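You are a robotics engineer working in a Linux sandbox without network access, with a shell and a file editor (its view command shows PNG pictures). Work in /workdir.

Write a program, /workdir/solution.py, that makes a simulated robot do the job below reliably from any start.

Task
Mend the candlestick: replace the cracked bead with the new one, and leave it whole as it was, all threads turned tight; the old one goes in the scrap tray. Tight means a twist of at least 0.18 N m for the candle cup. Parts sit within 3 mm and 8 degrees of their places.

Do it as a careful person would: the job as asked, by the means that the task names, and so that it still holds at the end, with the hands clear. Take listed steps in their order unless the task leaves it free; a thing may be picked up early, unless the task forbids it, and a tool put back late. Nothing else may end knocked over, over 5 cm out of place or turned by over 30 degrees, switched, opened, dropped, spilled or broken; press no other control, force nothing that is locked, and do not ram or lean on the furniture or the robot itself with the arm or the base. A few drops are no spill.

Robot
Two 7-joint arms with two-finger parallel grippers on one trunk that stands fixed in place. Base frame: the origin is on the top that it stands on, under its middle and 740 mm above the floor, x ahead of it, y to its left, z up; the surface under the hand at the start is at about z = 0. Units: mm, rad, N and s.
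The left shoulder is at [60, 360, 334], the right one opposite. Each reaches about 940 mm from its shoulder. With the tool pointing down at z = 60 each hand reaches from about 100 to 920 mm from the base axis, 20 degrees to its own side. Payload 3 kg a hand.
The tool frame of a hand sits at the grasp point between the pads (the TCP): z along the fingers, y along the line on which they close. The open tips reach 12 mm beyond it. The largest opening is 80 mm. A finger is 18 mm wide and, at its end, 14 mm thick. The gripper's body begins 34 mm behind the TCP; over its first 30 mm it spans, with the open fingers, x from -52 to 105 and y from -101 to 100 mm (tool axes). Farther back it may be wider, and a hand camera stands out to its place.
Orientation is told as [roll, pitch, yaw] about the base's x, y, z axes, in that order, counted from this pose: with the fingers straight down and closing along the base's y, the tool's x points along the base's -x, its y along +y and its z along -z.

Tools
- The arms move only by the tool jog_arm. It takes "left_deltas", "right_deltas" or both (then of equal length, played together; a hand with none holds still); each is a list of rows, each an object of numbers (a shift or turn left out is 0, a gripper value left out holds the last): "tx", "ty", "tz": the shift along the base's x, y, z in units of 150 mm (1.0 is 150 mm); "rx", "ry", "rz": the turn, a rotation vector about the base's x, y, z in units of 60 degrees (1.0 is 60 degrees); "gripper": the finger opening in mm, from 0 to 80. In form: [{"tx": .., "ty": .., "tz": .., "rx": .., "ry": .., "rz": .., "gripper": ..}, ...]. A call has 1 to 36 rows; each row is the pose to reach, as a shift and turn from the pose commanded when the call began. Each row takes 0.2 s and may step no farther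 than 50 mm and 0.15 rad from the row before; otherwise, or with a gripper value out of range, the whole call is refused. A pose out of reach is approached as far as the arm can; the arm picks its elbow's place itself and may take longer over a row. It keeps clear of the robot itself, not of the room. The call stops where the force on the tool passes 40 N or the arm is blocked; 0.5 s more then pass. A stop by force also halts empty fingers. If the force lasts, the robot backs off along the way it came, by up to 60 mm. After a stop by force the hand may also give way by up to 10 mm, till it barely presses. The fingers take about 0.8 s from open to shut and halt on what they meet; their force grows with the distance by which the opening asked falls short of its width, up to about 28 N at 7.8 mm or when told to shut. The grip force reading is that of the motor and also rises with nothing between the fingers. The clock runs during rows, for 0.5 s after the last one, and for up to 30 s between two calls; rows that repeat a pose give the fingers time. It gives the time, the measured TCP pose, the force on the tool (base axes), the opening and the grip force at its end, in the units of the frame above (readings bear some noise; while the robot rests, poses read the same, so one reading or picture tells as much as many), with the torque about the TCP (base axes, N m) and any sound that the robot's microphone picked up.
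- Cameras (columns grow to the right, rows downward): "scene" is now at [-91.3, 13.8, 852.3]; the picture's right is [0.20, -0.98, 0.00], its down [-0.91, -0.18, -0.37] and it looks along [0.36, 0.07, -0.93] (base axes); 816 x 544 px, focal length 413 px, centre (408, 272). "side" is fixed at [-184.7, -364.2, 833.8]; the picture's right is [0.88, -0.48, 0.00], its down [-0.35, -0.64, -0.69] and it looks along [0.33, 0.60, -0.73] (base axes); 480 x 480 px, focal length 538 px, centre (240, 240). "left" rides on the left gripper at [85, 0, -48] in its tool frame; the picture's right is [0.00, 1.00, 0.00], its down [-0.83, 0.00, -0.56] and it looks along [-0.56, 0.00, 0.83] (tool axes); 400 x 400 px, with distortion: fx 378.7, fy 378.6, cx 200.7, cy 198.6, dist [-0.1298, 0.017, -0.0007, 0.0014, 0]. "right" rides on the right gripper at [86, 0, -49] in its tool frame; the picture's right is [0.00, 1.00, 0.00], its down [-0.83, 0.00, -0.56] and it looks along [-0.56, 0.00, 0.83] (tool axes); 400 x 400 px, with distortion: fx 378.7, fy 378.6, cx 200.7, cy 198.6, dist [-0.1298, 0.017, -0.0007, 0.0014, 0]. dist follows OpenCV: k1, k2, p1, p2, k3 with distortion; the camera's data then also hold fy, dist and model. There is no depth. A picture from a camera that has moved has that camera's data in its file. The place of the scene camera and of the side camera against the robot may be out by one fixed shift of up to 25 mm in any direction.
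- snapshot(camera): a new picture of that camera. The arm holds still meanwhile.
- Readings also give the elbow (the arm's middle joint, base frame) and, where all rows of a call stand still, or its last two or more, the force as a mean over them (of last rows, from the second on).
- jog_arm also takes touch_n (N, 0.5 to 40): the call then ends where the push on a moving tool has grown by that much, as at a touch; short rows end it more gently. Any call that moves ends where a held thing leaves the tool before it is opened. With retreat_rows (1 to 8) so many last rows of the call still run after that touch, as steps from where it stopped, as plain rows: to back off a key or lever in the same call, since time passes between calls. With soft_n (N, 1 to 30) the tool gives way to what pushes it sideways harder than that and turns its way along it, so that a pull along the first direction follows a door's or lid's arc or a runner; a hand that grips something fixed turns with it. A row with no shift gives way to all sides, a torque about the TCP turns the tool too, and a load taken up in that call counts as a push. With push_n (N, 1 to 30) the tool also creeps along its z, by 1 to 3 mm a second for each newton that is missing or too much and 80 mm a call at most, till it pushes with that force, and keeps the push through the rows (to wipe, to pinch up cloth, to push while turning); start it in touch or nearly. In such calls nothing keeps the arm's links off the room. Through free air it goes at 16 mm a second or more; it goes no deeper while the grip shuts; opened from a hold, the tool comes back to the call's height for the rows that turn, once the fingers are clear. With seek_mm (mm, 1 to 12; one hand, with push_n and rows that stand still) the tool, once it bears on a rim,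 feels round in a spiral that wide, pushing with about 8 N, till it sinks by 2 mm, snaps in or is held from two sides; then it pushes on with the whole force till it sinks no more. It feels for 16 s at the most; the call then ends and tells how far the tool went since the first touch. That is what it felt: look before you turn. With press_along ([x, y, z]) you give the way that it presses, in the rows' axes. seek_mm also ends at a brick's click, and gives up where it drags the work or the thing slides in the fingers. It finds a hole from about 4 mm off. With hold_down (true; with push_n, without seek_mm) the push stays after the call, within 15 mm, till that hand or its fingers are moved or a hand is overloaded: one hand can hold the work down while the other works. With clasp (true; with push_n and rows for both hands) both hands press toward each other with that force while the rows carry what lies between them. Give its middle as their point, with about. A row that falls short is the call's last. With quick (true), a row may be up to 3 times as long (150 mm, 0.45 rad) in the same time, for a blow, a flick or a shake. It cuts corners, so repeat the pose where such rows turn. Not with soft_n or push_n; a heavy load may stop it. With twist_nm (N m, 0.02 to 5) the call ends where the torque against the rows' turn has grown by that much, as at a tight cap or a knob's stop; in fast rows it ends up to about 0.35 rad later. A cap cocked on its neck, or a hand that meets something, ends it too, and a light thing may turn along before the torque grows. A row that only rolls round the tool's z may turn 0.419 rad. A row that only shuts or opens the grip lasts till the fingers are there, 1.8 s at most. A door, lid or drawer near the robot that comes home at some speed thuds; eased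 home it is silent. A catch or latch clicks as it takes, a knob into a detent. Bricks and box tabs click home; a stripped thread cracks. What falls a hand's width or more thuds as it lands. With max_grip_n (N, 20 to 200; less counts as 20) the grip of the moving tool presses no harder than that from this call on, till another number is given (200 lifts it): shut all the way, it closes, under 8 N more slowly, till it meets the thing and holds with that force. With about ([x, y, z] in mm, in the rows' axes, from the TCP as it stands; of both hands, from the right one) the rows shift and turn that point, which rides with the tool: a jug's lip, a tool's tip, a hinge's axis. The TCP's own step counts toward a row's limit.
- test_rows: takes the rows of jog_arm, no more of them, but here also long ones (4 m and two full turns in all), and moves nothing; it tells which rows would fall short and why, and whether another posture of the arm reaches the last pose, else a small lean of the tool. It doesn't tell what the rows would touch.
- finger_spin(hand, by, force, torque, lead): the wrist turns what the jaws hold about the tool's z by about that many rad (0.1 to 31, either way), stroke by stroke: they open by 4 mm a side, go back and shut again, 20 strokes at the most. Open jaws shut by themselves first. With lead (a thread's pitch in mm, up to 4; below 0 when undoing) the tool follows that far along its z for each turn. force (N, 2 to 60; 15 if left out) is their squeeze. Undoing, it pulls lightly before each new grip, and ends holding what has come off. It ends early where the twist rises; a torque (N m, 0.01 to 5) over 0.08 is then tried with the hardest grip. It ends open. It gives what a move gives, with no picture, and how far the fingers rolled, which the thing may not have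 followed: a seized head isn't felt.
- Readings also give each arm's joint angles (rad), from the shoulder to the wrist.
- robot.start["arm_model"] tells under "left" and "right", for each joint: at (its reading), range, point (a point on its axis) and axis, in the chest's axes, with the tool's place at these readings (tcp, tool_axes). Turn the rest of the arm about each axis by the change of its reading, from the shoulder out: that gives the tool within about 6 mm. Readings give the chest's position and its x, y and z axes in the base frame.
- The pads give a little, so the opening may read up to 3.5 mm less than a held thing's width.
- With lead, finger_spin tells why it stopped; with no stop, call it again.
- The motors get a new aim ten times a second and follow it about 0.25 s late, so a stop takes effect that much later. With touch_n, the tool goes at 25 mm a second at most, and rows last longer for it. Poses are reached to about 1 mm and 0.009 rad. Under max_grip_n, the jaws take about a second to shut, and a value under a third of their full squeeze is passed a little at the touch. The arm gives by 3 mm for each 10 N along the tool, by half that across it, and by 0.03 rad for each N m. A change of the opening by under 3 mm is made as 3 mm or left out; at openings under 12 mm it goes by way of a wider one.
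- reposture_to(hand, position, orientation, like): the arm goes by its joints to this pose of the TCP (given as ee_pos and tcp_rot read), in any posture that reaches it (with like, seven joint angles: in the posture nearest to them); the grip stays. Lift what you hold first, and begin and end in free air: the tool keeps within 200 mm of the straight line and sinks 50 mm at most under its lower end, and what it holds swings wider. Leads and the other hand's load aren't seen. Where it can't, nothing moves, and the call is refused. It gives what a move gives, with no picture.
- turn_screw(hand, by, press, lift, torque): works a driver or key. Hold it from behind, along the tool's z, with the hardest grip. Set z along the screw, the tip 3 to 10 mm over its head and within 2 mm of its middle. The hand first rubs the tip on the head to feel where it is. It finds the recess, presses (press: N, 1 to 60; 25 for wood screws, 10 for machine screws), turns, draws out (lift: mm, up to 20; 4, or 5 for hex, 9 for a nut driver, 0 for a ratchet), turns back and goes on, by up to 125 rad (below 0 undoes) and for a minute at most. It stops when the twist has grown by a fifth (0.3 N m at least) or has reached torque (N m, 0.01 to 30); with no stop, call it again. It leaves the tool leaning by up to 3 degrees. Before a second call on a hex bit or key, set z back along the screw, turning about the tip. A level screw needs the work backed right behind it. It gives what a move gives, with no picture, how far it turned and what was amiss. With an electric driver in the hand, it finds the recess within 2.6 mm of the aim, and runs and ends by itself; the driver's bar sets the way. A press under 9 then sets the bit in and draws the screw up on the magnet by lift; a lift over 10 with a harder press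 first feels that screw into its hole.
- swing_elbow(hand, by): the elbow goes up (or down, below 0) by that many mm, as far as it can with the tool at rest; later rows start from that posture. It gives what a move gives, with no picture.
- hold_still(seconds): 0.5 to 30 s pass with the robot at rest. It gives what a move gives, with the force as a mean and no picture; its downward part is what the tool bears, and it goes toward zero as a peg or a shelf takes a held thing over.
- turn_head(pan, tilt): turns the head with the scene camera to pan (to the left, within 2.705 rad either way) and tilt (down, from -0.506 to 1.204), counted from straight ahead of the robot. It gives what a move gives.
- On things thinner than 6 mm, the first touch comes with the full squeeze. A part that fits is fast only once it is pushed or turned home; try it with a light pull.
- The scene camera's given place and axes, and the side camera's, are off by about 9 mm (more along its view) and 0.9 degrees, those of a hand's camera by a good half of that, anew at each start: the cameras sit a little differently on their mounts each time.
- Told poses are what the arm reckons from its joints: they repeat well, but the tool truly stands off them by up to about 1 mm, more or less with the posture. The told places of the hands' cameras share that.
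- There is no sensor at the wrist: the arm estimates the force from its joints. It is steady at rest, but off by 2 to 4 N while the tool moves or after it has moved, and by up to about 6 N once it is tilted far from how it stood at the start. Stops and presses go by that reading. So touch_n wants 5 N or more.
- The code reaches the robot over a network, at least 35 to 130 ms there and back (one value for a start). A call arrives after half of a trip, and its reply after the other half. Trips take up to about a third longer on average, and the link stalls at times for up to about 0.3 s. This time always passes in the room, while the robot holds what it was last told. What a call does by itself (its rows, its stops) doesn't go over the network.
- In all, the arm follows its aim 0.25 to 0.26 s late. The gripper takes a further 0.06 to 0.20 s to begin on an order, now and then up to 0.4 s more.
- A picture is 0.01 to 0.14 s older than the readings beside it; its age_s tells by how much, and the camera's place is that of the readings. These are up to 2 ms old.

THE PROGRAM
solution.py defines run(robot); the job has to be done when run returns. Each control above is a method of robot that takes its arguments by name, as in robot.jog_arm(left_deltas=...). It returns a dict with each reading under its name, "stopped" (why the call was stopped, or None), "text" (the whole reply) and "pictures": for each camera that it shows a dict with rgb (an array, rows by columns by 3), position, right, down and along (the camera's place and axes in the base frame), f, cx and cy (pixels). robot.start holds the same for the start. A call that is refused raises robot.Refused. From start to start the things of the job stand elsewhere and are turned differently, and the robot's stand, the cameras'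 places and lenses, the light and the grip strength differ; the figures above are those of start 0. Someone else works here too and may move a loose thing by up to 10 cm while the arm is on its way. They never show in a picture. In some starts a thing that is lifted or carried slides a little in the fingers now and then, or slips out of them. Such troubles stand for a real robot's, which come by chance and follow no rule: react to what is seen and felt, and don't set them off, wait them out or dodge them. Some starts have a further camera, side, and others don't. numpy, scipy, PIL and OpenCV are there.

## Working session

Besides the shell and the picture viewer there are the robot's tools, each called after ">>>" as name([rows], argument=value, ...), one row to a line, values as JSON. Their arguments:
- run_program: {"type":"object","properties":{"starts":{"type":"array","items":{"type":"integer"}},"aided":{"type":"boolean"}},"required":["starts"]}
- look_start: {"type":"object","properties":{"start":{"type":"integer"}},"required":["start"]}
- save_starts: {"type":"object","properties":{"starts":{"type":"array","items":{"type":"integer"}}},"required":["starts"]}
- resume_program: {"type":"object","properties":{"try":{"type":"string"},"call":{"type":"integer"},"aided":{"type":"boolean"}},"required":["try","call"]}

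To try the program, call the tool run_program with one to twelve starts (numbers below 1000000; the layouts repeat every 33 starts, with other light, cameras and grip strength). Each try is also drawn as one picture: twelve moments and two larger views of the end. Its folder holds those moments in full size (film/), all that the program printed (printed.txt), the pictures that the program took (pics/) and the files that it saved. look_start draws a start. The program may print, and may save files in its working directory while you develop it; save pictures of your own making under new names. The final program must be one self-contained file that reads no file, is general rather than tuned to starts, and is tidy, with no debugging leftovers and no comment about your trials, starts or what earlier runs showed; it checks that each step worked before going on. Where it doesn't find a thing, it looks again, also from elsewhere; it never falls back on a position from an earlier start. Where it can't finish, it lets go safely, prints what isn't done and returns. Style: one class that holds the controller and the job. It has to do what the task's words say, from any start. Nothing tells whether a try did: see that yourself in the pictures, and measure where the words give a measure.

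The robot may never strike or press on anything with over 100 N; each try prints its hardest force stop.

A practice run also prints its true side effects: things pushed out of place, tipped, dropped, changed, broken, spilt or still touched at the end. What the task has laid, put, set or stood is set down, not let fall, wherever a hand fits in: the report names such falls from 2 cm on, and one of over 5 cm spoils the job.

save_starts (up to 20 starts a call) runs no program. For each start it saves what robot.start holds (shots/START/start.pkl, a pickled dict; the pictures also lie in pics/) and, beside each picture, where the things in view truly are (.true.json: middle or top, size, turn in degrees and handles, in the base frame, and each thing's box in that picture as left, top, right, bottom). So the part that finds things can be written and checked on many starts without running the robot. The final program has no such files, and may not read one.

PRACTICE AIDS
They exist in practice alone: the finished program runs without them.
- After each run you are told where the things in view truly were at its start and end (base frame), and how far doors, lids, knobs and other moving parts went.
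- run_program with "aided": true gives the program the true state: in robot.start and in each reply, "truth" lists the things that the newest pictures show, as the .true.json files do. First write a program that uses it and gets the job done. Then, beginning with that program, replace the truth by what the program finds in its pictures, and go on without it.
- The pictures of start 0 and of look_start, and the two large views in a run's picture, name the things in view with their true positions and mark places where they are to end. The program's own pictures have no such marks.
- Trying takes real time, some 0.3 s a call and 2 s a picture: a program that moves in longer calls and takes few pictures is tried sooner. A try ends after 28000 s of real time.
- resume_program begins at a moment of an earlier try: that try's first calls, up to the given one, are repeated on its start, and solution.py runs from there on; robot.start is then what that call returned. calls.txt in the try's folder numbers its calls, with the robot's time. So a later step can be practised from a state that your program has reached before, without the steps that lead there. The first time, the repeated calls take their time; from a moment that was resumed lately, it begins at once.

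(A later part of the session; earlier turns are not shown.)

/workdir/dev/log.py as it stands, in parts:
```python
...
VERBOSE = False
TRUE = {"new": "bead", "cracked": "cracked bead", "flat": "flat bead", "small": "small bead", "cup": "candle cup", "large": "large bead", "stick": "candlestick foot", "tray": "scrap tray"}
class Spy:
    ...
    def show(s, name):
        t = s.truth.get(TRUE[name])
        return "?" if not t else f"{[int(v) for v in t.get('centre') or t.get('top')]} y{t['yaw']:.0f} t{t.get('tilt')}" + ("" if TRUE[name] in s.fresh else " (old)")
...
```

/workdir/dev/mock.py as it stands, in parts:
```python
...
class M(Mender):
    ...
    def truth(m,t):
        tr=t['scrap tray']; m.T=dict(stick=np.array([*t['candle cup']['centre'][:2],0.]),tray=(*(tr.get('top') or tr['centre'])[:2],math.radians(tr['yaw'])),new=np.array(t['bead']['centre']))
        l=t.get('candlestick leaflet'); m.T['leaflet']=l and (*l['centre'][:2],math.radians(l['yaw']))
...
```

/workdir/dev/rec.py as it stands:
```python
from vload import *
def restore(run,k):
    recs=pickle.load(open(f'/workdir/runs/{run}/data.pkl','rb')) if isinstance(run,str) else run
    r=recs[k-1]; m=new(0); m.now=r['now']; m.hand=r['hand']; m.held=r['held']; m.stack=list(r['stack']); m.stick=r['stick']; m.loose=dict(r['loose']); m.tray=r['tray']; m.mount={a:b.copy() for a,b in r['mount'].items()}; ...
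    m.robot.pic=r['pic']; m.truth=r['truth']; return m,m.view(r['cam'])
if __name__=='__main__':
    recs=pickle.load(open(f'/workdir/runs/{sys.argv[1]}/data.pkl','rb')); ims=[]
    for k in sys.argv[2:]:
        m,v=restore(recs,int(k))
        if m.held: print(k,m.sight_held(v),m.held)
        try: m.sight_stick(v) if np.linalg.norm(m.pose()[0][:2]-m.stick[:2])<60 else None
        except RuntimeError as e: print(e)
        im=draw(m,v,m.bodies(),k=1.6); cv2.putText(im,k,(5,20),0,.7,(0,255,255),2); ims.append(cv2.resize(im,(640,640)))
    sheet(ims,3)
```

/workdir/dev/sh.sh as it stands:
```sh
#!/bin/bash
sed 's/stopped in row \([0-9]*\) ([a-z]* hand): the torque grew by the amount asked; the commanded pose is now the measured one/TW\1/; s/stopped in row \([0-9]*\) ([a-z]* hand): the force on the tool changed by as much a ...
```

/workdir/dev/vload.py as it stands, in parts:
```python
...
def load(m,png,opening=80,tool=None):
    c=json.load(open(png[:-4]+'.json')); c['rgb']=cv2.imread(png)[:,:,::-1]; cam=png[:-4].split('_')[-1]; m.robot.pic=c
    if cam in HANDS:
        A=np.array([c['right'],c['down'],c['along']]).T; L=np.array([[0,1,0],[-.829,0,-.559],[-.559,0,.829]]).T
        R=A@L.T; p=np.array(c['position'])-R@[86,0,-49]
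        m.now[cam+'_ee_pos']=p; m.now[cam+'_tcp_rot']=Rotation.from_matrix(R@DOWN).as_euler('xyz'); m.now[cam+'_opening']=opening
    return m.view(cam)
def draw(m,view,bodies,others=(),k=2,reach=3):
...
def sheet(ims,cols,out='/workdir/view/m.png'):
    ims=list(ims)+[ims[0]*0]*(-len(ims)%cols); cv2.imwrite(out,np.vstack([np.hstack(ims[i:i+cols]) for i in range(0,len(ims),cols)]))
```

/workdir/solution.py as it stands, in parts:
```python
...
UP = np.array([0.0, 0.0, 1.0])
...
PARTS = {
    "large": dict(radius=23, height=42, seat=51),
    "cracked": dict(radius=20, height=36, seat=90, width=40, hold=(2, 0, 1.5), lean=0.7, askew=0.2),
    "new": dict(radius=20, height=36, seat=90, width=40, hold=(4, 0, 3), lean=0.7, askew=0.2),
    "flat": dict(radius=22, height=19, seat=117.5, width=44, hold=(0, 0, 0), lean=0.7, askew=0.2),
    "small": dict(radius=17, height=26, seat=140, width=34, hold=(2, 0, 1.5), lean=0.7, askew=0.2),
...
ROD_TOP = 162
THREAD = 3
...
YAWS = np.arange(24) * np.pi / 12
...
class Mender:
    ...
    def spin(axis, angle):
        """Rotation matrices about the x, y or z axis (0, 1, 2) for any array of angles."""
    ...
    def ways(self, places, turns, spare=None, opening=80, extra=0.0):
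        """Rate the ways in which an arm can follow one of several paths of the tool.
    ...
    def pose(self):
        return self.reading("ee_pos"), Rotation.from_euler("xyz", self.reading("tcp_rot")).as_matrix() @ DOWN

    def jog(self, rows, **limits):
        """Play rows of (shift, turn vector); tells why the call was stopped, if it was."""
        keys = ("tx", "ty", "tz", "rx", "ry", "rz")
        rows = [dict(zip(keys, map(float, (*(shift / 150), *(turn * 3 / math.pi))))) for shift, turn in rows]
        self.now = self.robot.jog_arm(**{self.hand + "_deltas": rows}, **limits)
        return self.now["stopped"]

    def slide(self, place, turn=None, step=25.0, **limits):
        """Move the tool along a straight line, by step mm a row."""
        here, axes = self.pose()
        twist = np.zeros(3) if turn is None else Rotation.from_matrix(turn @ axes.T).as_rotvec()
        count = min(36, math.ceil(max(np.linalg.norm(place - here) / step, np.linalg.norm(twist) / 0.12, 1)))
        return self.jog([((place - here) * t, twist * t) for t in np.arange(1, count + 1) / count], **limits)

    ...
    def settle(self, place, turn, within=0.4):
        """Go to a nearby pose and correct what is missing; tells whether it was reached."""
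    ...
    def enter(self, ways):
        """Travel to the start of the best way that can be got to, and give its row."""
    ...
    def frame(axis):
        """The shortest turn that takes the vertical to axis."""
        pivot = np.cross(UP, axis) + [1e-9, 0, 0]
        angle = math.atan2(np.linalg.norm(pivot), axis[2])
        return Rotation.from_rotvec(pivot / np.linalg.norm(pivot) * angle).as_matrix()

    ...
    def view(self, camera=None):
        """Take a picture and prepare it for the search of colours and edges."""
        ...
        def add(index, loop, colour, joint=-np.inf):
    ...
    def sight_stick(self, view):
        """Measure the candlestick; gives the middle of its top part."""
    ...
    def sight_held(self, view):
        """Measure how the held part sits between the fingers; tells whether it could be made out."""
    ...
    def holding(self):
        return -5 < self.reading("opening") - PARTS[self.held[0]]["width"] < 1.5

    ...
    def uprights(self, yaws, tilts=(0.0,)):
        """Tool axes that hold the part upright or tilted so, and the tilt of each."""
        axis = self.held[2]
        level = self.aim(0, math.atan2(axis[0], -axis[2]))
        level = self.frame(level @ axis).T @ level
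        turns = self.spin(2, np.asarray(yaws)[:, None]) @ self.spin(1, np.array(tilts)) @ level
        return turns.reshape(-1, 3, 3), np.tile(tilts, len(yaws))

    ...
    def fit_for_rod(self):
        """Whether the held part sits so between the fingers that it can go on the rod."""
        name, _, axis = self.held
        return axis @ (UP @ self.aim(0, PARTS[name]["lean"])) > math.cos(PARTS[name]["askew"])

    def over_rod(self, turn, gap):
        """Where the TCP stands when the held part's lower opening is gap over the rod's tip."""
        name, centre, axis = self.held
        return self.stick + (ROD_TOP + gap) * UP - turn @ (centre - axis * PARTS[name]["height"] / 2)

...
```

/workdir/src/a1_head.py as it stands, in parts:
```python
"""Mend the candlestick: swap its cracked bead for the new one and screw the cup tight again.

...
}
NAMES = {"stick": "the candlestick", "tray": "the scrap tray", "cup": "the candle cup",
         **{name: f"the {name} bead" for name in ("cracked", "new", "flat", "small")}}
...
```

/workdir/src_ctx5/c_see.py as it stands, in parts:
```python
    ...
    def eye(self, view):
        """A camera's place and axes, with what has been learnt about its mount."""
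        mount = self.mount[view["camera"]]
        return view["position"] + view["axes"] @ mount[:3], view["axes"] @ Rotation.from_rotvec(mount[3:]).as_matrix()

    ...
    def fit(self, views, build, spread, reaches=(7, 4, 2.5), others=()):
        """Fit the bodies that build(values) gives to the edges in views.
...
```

```bash
cd /workdir && bash dev/sh.sh 026_start18 200 | awk '/pick \(new/{f=1} f' | head -90
```

```text
[338] t=478 cpu=30 pick (new) right
entered row 66 q [1.11,0.61,0.27,1.95,-0.28,1.31,-0.02] p [179.9,89.8,63.2] t=485
[342] picture 39 right
locate new ([173.7,44.1,18.0],0.00,0.97) true [175,48,18] y-65 t0
loose new ([175.88,45.66,19.97],[-0.3,-0.24,0.92]) true [175,48,18] y-65 t0
[342] t=485 cpu=34 pick (new) right
entered row 34 q [1.0,0.32,0.2,2.37,0.16,0.77,0.39] p [196.0,61.3,78.0] t=491
[345] picture 40 right
locate new ([174.67,46.57,18.0],0.00,0.98) true [175,48,18] y-65 t0
loose new ([174.87,45.17,20.0],[0.68,-0.21,0.71]) true [175,48,18] y-65 t0
[345] t=491 cpu=37 pick (new) right
entered row 13 q [0.73,0.21,0.51,2.65,-0.33,0.32,-1.3] p [171.3,46.1,82.6] t=498
[348] picture 41 right
locate new ([168.88,47.93,18.0],0.00,0.88) true [175,48,18] y-65 t0
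loose new ([175.75,45.94,18.0],[-0.0,0.0,1.0]) true [175,48,18] y-65 t0
[348] t=498 cpu=38 pick (new) right
entered row 196 q [1.03,0.62,0.25,1.94,-0.09,1.31,0.14] p [190.8,86.8,64.0] t=504
[352] picture 42 right
locate new ([173.2,44.74,18.0],0.00,0.98) true [175,48,18] y-65 t0
loose new ([175.65,45.75,20.0],[0.81,0.41,0.43]) true [175,48,18] y-65 t0
[352] t=504 cpu=42 pick (new) right
route 3
entered row 11 q [1.04,0.31,0.14,2.39,0.31,0.78,-2.68] p [193.9,55.2,79.6] t=514
[357] picture 43 right
locate new ([45.65,-84.25,18.0],0.00,0.00) true [175,48,18] y-65 t0
Trouble: the new bead isn't where it was.
[357] t=514 cpu=42 search (new) right
entered row 10 q [1.34,0.11,0.12,2.17,-0.02,0.86,-1.15] p [123.7,185.1,243.9] t=517
[359] picture 44 right
fit [0.28,-0.41,-0.0,0.0,0.12,-0.05,-0.04,0.11] support [0.72,1.0,0.08,0.9]
[360] picture 45 right
locate new ([-4.78,267.93,18.0],0.00,0.00) true [175,48,18] y-65 t0
[360] t=517 cpu=42 stand_by () right
route 3
entered row 0 q [1.41,-0.14,-2.09,2.2,-0.0,2.22,0.02] p [268.0,-531.3,328.4] t=531
[367] picture 46 scene
locate new ([200.19,43.85,18.0],0.00,0.23) true [175,48,18] y-65 t0
route 3
entered row 1 q [1.91,-0.18,-0.82,2.35,0.39,1.41,0.71] p [162.1,18.9,286.0] t=542
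[374] picture 47 right
locate new ([154.25,59.06,18.0],0.00,0.13) true [175,48,18] y-65 t0
entered row 4 q [1.78,-0.22,-0.87,2.33,-0.2,1.66,-0.0] p [287.5,-115.7,285.4] t=544
[376] picture 48 right
locate new ([124.06,-136.5,18.0],0.00,0.24) true [175,48,18] y-65 t0
entered row 20 q [1.62,-0.11,-0.61,2.4,0.94,0.7,1.35] p [287.7,115.7,285.1] t=547
[378] picture 49 right
locate new ([151.13,42.51,18.0],0.00,0.19) true [175,48,18] y-65 t0
entered row 21 q [2.02,-0.23,-0.64,2.53,0.9,0.57,1.43] p [112.3,137.2,285.2] t=549
[380] picture 50 right
locate new ([160.66,65.48,18.0],0.00,0.09) true [175,48,18] y-65 t0
entered row 4 q [1.58,-0.47,-0.29,2.64,0.07,1.62,0.3] p [97.3,-125.2,285.3] t=552
[382] picture 51 right
locate new ([197.56,-94.32,18.0],0.00,0.05) true [175,48,18] y-65 t0
entered row 10 q [1.37,-0.12,-0.04,2.38,-0.72,1.23,-0.91] p [265.6,37.2,285.0] t=554
[384] picture 52 right
locate new ([156.49,29.26,18.0],0.00,0.21) true [175,48,18] y-65 t0
entered row 20 q [1.14,0.51,-0.04,1.6,0.88,0.81,1.6] p [336.9,335.3,285.3] t=559
[387] picture 53 right
locate new ([219.88,311.06,18.0],0.00,0.02) true [175,48,18] y-65 t0
route 3
entered row 20 q [-0.85,-0.33,0.27,2.52,0.36,1.6,0.31] p [337.1,-464.2,285.7] t=573
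[394] picture 54 right
locate new ([110.22,-319.6,18.0],0.00,0.00) true [175,48,18] y-65 t0
Trouble: can't find the new bead.
[394] t=573 cpu=45 search (new) right
entered row 10 q [0.71,0.16,0.76,2.17,-0.14,0.87,-1.07] p [124.1,185.5,243.1] t=579
[398] picture 55 right
fit [1.02,-0.56,-0.0,0.0,-0.02,0.03,-0.02,0.07] support [0.69,1.0,0.03,0.93]
[399] picture 56 right
locate new ([-13.68,273.0,18.0],0.00,0.00) true [175,48,18] y-65 t0
[399] t=579 cpu=46 stand_by () right
route 3
entered row 0 q [1.37,-0.14,-2.06,2.2,-0.0,2.22,0.03] p [268.2,-531.1,329.5] t=591
[406] picture 57 scene
locate new ([180.15,45.71,18.0],0.00,0.96) true [175,48,18] y-65 t0
[406] t=591 cpu=46 pick (new) right
route 3
entered row 66 q [1.7,0.63,-0.35,1.96,0.05,1.28,-0.27] p [180.3,88.9,63.2] t=605
[413] picture 58 right
locate new ([173.61,44.94,18.0],0.00,0.92) true [175,48,18] y-65 t0
loose new ([175.57,46.12,20.0],[0.14,0.69,0.71]) true [175,48,18] y-65 t0
[413] t=605 cpu=51 pick (new) right
route 3
entered row 13 q [0.74,0.2,0.49,2.65,-0.29,0.33,-3.02] p [175.2,42.5,83.2] t=616
[418] picture 59 right
locate new ([172.57,39.91,18.0],0.00,0.92) true [175,48,18] y-65 t0
loose new ([175.14,46.78,20.0],[-0.06,1.0,-0.01]) true [175,48,18] y-65 t0
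[418] t=616 cpu=54 pick (new) right
entered row 11 q [0.66,0.44,0.67,2.29,-0.48,0.96,-3.07] p [173.4,67.4,79.0] t=621
[421] picture 60 right
```

```bash
cd /workdir/dev && cat > t30.py <<'EOF'
from rec import *
recs=pickle.load(open(f'/workdir/runs/{sys.argv[1]}/data.pkl','rb')); ims=[]
TRUE = {"new": "bead", "cracked": "cracked bead", "flat": "flat bead", "small": "small bead", "cup": "candle cup"}
name=sys.argv[2]
for k in sys.argv[3:]:
    m,v=restore(recs,int(k)); c=np.array(m.truth[TRUE[name]]['centre'],float)
    im=draw(m,v,[(name,c,np.eye(3))],k=1.3); cv2.putText(im,k,(5,20),0,.7,(0,255,255),2); ims.append(im)
sheet(ims,3)
EOF
python3 t30.py 026_start18 new 39 40 41 42 43 58
```

```text
(no output)
```

View /workdir/view/m.png

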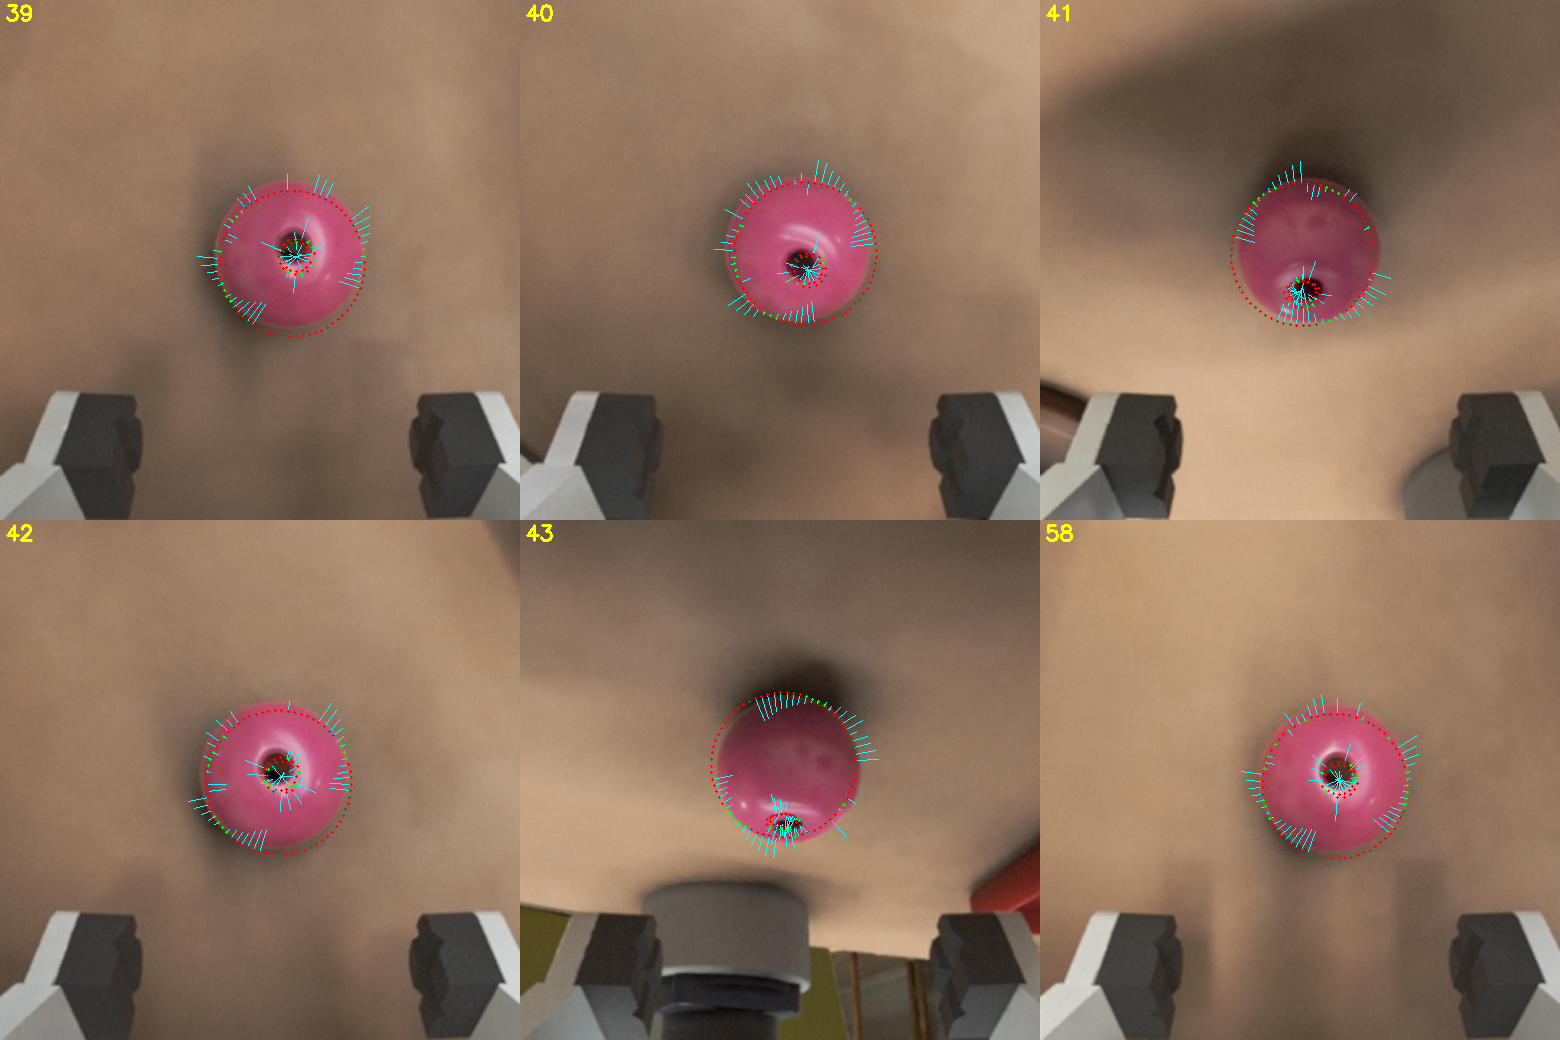

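```bash
cd /workdir && bash dev/sh.sh 026_start18 260 | head -48; grep -h "mount" runs/026*/log.txt | cut -c1-140; cat > /tmp/p.py <<'EOF'
import sys; sys.path.insert(0,'/workdir/dev')
from rec import *
recs=pickle.load(open(f'/workdir/runs/026_start18/data.pkl','rb')); ims=[]
for k in (39,40,42):
    m,v=restore(recs,k); c=np.array([175,48,18.])
    b=lambda x:[('new',c+x,np.eye(3))]
    for sp in ([8,8,1e-3],[8,8,5]):
        x,s,me=m.fit([v],b,np.array(sp),(16,9,5,2.5)); print(k,x.round(2),s,me)
        ims.append(draw(m,v,b(x),k=1.3))
sheet(ims[::2]+ims[1::2],3)
EOF
python3 /tmp/p.py
```

```text
[0] t=0 cpu=1 survey () right
[0] t=0 cpu=1 stand_by () right
route 3
[3] reposture_to REFUSED it found no way there; nothing moved
Trouble: the right arm has no clear way there.
[4] t=5 cpu=1 survey () right
[4] t=5 cpu=1 stand_by () right
route 3
entered row 0 q [0.0,-0.37,-0.49,2.35,-0.0,1.78,-0.0] p [328.4,-496.5,349.3] t=9
[7] t=9 cpu=1 stand_by () left
entered row 0 q [-0.02,-0.37,-0.47,2.35,0.0,1.78,-0.0] p [327.6,496.4,349.0] t=10
[10] picture 1 scene
locate leaflet ([424.3,111.71,0.0],-1.75,0.78) true 
locate stick ([96.19,209.21,0.0],0.00,0.87) true [91,205,81] y-102 t0
locate tray ([167.26,-135.32,0.0],0.30,0.85) true [155,-139,4] y-163 tNone
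locate new ([184.67,52.87,18.0],0.00,0.97) true [175,48,18] y-65 t0
handicap right 98.12
handicap left 60.25
[10] t=12 cpu=3 stand_by () right
entered row 0 q [1.4,-0.13,-2.08,2.2,-0.0,2.22,0.02] p [268.1,-530.6,328.5] t=18
[12] t=18 cpu=3 stand_by () left
entered row 0 q [1.25,-0.17,-1.91,2.22,-0.0,2.16,0.03] p [274.3,526.1,318.3] t=22
[14] t=22 cpu=3 calibrate () right
route 3
entered row 10 q [1.84,0.09,-0.41,2.14,0.05,0.91,-1.22] p [135.7,186.5,266.0] t=35
[20] picture 2 right
locate stick ([99.74,193.33,0.0],0.00,0.77) true [91,205,81] y-102 t0
entered row 3 q [0.93,0.08,0.61,2.21,-0.06,0.87,0.79] p [81.9,175.2,251.5] t=40
[23] picture 3 right
entered row 23 q [0.78,0.17,0.5,2.17,0.65,0.96,1.12] p [142.6,181.6,241.3] t=43
[26] picture 4 right
entered row 16 q [0.88,0.16,0.64,2.16,-0.13,0.85,-2.6] p [98.1,191.3,235.3] t=51
[30] picture 5 right
fit [-8.17,8.74,0.0,1.8,0.05,0.15,0.12,0.2,0.18,0.63,-0.31,0.44,1.03,-0.07,-3.85,6.11,2.25,-0.0,0.0,-0.01] support [0.88,1.0,0.92,0.92,0.95,0.35]
locate leaflet ([419.89,104.89,0.0],-1.75,0.76) true 
locate new ([180.1,45.69,18.0],0.00,0.97) true [175,48,18] y-65 t0
locate tray ([162.64,-142.3,0.0],0.30,0.85) true [155,-139,12] y-163 t0
mount [-3.846,6.1109,2.2543,-0.0031,0.0049,-0.0075] stick [91.57,202.07,0.0] true [91,205,81] y-102 t0 tray (162.64,-142.30,0.30) [155,-139,12] y-163 t0 new ([180.1,45.69,18.0],[0.0,0.0,1.0]) [175,48,18] y-65 t0
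[30] t=51 cpu=12 unscrew () right
entered row 6 q [1.22,0.16,0.3,2.13,-0.06,0.86,-0.01] p [91.7,202.3,238.8] t=63
[33] picture 6 right
fit [0.24,-0.05,0.0,1.37,0.2,0.03,0.0,-0.13,0.08,0.08,-0.26,0.39,-0.2,-0.25] support [1.0,1.0,0.94,1.0,1.0,0.94]
stick [91.8,202.02,0.0] top [91.61,201.77,174.37] true [91,205,81] y-102 t0 [91,205,173] y-102 t0
[35] {'touch_n': 10} p[91.0,201.5,180.7] yaw 1.57 F[0.4,-0.7,1.9] M[0.09,0.06,0.14] op 45.9  None 
settle True [[0.29,-0.17,0.13,0.44],[0.29,-0.07,-0.27,0.47],[0.39,-0.07,-0.27,0.27],[-1.01,-0.07,0.53,0.44]]
seized (cup,[0.4,-0.0,6.43],[0.0,0.0,-1.0]) op 29.4 grip 26.9 true [91,205,173] y-102 t0 foot [91,205,81] y-102 t0
[41] {'push_n': 11.297999999999998} p[92.2,203.0,180.8] yaw 2.47 F[2.9,-1.6,10.3] M[-0.07,0.08,0.15] op 29.4 [1.089,0.278,0.429,2.155,-0.169,0.742,-0.836] None  foot [91,205,81] y-102 t0 cup [91,205,173] y-51 t0
[43] t=78 cpu=13 unscrew () right
   mount [-0.1973, -5.2996, 5.1867, -0.0027, -0.0031, -0.0022] stick [237.58, -15.3, 0.0] true [238, -16, 81] y-75 t0 tray (69.09, -139.05, 
   mount [0.7009, 2.1338, -15.6461, -0.0005, -0.0056, -0.0006] stick [239.9, -78.85, 0.0] true [240, -79, 81] y134 t0 tray (90.82, 158.44, 2
   mount [-3.5671, -0.3473, -0.0635, 0.0023, 0.0044, 0.0012] stick [49.73, 182.35, 0.0] true [50, 183, 81] y-75 t0 tray (152.15, -10.25, 2.8
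   mount [-3.846, 6.1109, 2.2543, -0.0031, 0.0049, -0.0075] stick [91.57, 202.07, 0.0] true [91, 205, 81] y-102 t0 tray (162.64, -142.30, 0.
   mount [3.084, 1.6025, -9.9354, 0.0066, -0.007, -0.0045] stick [137.8, 25.46, 0.0] true [138, 25, 81] y70 t0 tray (72.09, 209.75, 0.20) [7
   mount [-1.7305, 2.5399, -11.2408, -0.0054, 0.0008, -0.0075] stick [53.05, -143.44, 0.0] true [53, -144, 81] y-59 t0 tray (230.11, -314.95
   mount [-2.5853, 3.1158, 0.3442, -0.0024, -0.0066, 0.0007] stick [202.87, 142.25, 0.0] true [204, 142, 81] y-123 t0 tray (223.72, -162.59,
   mount [0.2986, -4.1509, 1.1513, -0.0041, -0.0088, 0.0072] stick [226.34, 110.16, 0.0] true [226, 109, 81] y-94 t0 tray (199.81, -64.45, 1
   mount [-0.7984, 2.779, -0.6529, -0.0023, 0.0108, 0.0049] stick [19.54, -173.35, 0.0] true [18, -173, 81] y92 t0 tray (156.46, 52.64, 1.91
   mount [2.1775, -4.3492, 10.9445, 0.0058, -0.0099, 0.0037] stick [214.64, 126.25, -0.0] true [215, 126, 81] y-154 t0 tray (40.31, -156.62,
   mount [0.2418, 1.5763, 1.4283, 0.0043, -0.0019, 0.0082] stick [214.65, 126.51, 0.0] true [215, 126, 81] y-154 t0 tray (40.31, -156.62, 2.
   mount [-0.9183, 2.2244, 8.1726, 0.007, -0.0005, -0.0037] stick [164.06, 241.59, -0.0] true [164, 241, 81] y-118 t0 tray (185.92, -139.00,
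   mount [-4.4248, -3.0504, 6.2986, -0.0011, 0.0024, -0.0026] stick [98.85, 133.52, -0.0] true [100, 134, 81] y-60 t0 tray (60.17, -141.97, 
   mount [3.607, -3.4408, -0.6832, 0.0001, 0.0078, 0.0095] stick [100.52, 132.97, 0.0] true [100, 134, 81] y-60 t0 tray (60.17, -141.97, 1.2
39 [ 0.48 -2.26  0.  ] [0.57281553] 17.799999999999997
39 [ 0.95 -2.19  3.23] [0.91346154] 53.4
40 [-0.1  -2.53  0.  ] [0.65] 25.0
40 [-0.2  -2.88  2.3 ] [0.86407767] 47.8
42 [ 0.28 -2.18  0.  ] [0.61764706] 22.199999999999996
42 [ 0.7  -2.16  2.98] [0.90384615] 52.4
```

```bash
cd /workdir && cat > exp/p8.py <<'EOF'

def prepare(m):
    real = m.thread; done = set(); data = []; rng = np.random.default_rng(int(m.now["right_ee_pos"][0] * 10))
    def experiment():
        name, part = m.held[0], PARTS[m.held[0]]
        if name in done: return real()
        done.add(name); r = m.robot
        depth = ROD_TOP + part["height"] / 2 - part["seat"] - THREAD * (name == "cup")
        turns = m.uprights(YAWS)[0]
        hover = m.over_rod(turns, 10)
        aside = hover - 32 * turns[:, :, 0] * [1, 1, 0] / np.linalg.norm(turns[:, :2, 0], axis=1)[:, None]
        paths = np.concatenate([aside[:, None], m.paths(m.over_rod(turns, -depth), turns, depth + 10)[:, ::-1]], 1)
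        row = m.enter(m.ways(paths, turns[:, None], m.stack[-1], part["width"] + 14)); look = aside[row]
        for off in (0.5, 1.0, 1.5, 2.2):
            for method in (6, 12, "seek"):
                v = m.view(); ok = m.sight_held(v); m.sight_stick(v)
                if not ok or not m.fit_for_rod(): return
                before = dict(r.truth[TRUE[name]]), dict(r.truth[TRUE["stick"]])
                turn = m.pose()[1]; turn = m.frame(turn @ m.held[2]).T @ turn
                d = off * m.spin(2, rng.uniform(0, 7))[:, 0]; tip0 = m.over_rod(turn, 0); tip = tip0 + d
                m.slide(tip + 10 * UP, turn); m.settle(tip + 3 * UP, turn, 0.5); t0 = r.clock
                if method == "seek":
                    m.jog([(np.zeros(3), np.zeros(3))] * 2, push_n=8.0, seek_mm=3.0, press_along=[0.0, 0.0, -1.0]); txt = m.now["text"].split("\n")[0][:200]
                else:
                    m.slide(tip - min(depth + 1.5, 9) * UP, turn, 1.5, touch_n=method); txt = ""
                p = m.pose()[0]; e = (p - tip0)
                print("PECK", name, method, off, "err", e.round(1).tolist(), "in" if e[2] < -3 else "MISS", f"t {r.clock - t0:.1f}", r.show(name), r.show("stick"), txt, str(m.now["stopped"])[:100])
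                m.slide(np.array([*p[:2], tip[2] + 10]), turn, 6); m.slide(look, turn)
                if not m.holding(): return
    m.thread = experiment
EOF
cat src/*.py dev/log.py exp/p8.py > solution.py
```

```text
(no output)
```

>>> run_program(starts=[19,22,14,2], aided=true)

```text
start 19: the program ran to its end; ended at 1898 s after 1226 calls; force stops 1, the hardest at 40 N; side effects: none; picture: runs/027_start19/film.png
truly, at the start (base frame, mm): candlestick foot middle [138.0, 25.0, 81.0], turned 70.0 degrees; large bead middle [138.0, 25.0, 51.0], turned 70.0 degrees; bead middle [39.0, -87.0, 18.0], turned -162.0 degrees; flat bead middle [138.0, 25.0, 117.0], turned 70.0 degrees; small bead middle [138.0, 25.0, 140.0], turned 70.0 degrees; candle cup middle [138.0, 25.0, 173.0], turned 70.0 degrees; cracked bead middle [138.0, 25.0, 90.0], turned 70.0 degrees; scrap tray top [70.0, 202.0, 4.0], turned -169.0 degrees
truly, at the end (base frame, mm): candlestick foot middle [-43.0, -75.0, 36.0], turned -60.0 degrees; large bead middle [-67.0, -65.0, 29.0], turned 57.0 degrees; bead middle [-120.0, -43.0, 20.0], turned -112.0 degrees; flat bead middle [-24.0, 252.0, 10.0], turned -44.0 degrees; small bead middle [-281.0, 622.0, 13.0], turned 81.0 degrees; candle cup middle [158.0, -10.0, 16.0], turned -141.0 degrees; cracked bead middle [66.0, 213.0, 23.0], turned -153.0 degrees; scrap tray top [71.0, 202.0, 4.0], turned -168.0 degrees
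1 Trouble: the candlestick isn't where it was.
18 Trouble: can't find the candlestick.
1 Trouble: the arm was stopped on its way: stopped (right hand): the force on the tool passe
1 Not done: the candle cup isn't on the rod; the cup isn't tight.

start 22: the program ran to its end; ended at 1303 s after 839 calls; force stops 4, the hardest at 40 N; side effects: none; picture: runs/027_start22/film.png
truly, at the start (base frame, mm): candlestick foot middle [204.0, 142.0, 81.0], turned -123.0 degrees; large bead middle [204.0, 142.0, 51.0], turned -123.0 degrees; bead middle [231.0, -48.0, 18.0], turned 5.0 degrees; flat bead middle [204.0, 142.0, 117.0], turned -123.0 degrees; small bead middle [204.0, 142.0, 140.0], turned -123.0 degrees; candle cup middle [204.0, 142.0, 173.0], turned -123.0 degrees; cracked bead middle [204.0, 142.0, 90.0], turned -123.0 degrees; scrap tray top [225.0, -161.0, 4.0], turned -111.0 degrees; candlestick leaflet middle [482.0, 95.0, 133.0], turned -80.0 degrees
truly, at the end (base frame, mm): candlestick foot middle [166.0, 57.0, 81.0], turned -24.0 degrees; large bead middle [166.0, 58.0, 51.0], turned 3.0 degrees; bead middle [166.0, 58.0, 90.0], turned 150.0 degrees; flat bead middle [565.0, -657.0, 10.0], turned -59.0 degrees; small bead middle [30.0, 181.0, 13.0], turned -119.0 degrees; candle cup middle [301.0, 60.0, 20.0], turned -149.0 degrees; cracked bead middle [222.0, -161.0, 22.0], turned -88.0 degrees; scrap tray top [225.0, -161.0, 4.0], turned -111.0 degrees
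9 Trouble: the flat bead isn't where it was.
4 Trouble: the arm was stopped on its way: stopped (right hand): the force on the tool passe
1 Trouble: the arm was stopped on its way: stopped (right hand): the held thing left the too
5 Trouble: can't find the flat bead.
1 Trouble: the arm was stopped on its way: stopped (right hand): the arm was blocked; the co
1 Not done: the flat bead isn't on the rod; the small bead isn't on the rod; the candle cup

start 14: the program ran to its end; ended at 1683 s after 1070 calls; force stops 0; side effects: none; picture: runs/027_start14/film.png
truly, at the start (base frame, mm): candlestick foot middle [238.0, -16.0, 81.0], turned -75.0 degrees; large bead middle [238.0, -16.0, 51.0], turned -75.0 degrees; bead middle [111.0, 109.0, 18.0], turned -142.0 degrees; flat bead middle [238.0, -16.0, 117.0], turned -75.0 degrees; small bead middle [238.0, -16.0, 140.0], turned -75.0 degrees; candle cup middle [238.0, -16.0, 173.0], turned -75.0 degrees; cracked bead middle [238.0, -16.0, 90.0], turned -75.0 degrees; scrap tray top [74.0, -141.0, 4.0], turned 104.0 degrees; candlestick leaflet middle [474.0, -90.0, 133.0], turned -83.0 degrees
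truly, at the end (base frame, mm): candlestick foot middle [149.0, 216.0, 81.0], turned -118.0 degrees; large bead middle [149.0, 215.0, 51.0], turned -105.0 degrees; bead middle [149.0, 216.0, 90.0], turned 92.0 degrees; flat bead middle [150.0, 215.0, 117.0], turned -57.0 degrees; small bead middle [149.0, 216.0, 140.0], turned -146.0 degrees; candle cup middle [149.0, 216.0, 173.0], turned 161.0 degrees; cracked bead middle [73.0, -141.0, 22.0], turned 17.0 degrees; scrap tray top [74.0, -141.0, 4.0], turned 104.0 degrees
1 Trouble: the candlestick isn't where it was.
1 Trouble: the left arm has no clear way there.
4 Trouble: the candle cup isn't where it was.
3 Trouble: can't find the candle cup.
1 The candlestick is mended.

start 2: the program ran to its end; ended at 1990 s after 1191 calls; force stops 2, the hardest at 49 N; side effects: cs cup is still touched; picture: runs/027_start2/film.png
truly, at the start (base frame, mm): candlestick foot middle [53.0, -144.0, 81.0], turned -59.0 degrees; large bead middle [53.0, -144.0, 51.0], turned -59.0 degrees; bead middle [268.0, -89.0, 18.0], turned -3.0 degrees; flat bead middle [53.0, -144.0, 117.0], turned -59.0 degrees; small bead middle [53.0, -144.0, 140.0], turned -59.0 degrees; candle cup middle [53.0, -144.0, 173.0], turned -59.0 degrees; cracked bead middle [53.0, -144.0, 90.0], turned -59.0 degrees; scrap tray top [230.0, -318.0, 4.0], turned -62.0 degrees; candlestick leaflet middle [427.0, -97.0, 133.0], turned -92.0 degrees
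truly, at the end (base frame, mm): candlestick foot middle [256.0, 178.0, 35.0], turned 81.0 degrees; large bead middle [239.0, 211.0, 26.0], turned 70.0 degrees; bead middle [221.0, 245.0, 19.0], turned -154.0 degrees; flat bead middle [520.0, 169.0, 10.0], turned -102.0 degrees; small bead middle [449.0, 46.0, 16.0], turned 116.0 degrees; candle cup middle [273.0, 540.0, 336.0], turned 138.0 degrees; cracked bead middle [232.0, -314.0, 22.0], turned -28.0 degrees; scrap tray top [230.0, -318.0, 4.0], turned -62.0 degrees; scrap tray middle [230.0, -318.0, 12.0], turned -62.0 degrees
1 Trouble: the candlestick isn't where it was.
1 Trouble: the arm was stopped on its way: stopped (left hand): the force on the tool passed
1 Trouble: the arm was stopped on its way: stopped (left hand): the force on the tool passed
17 Trouble: can't find the candlestick.
1 Not done: the candle cup isn't on the rod; the cup isn't tight.
```

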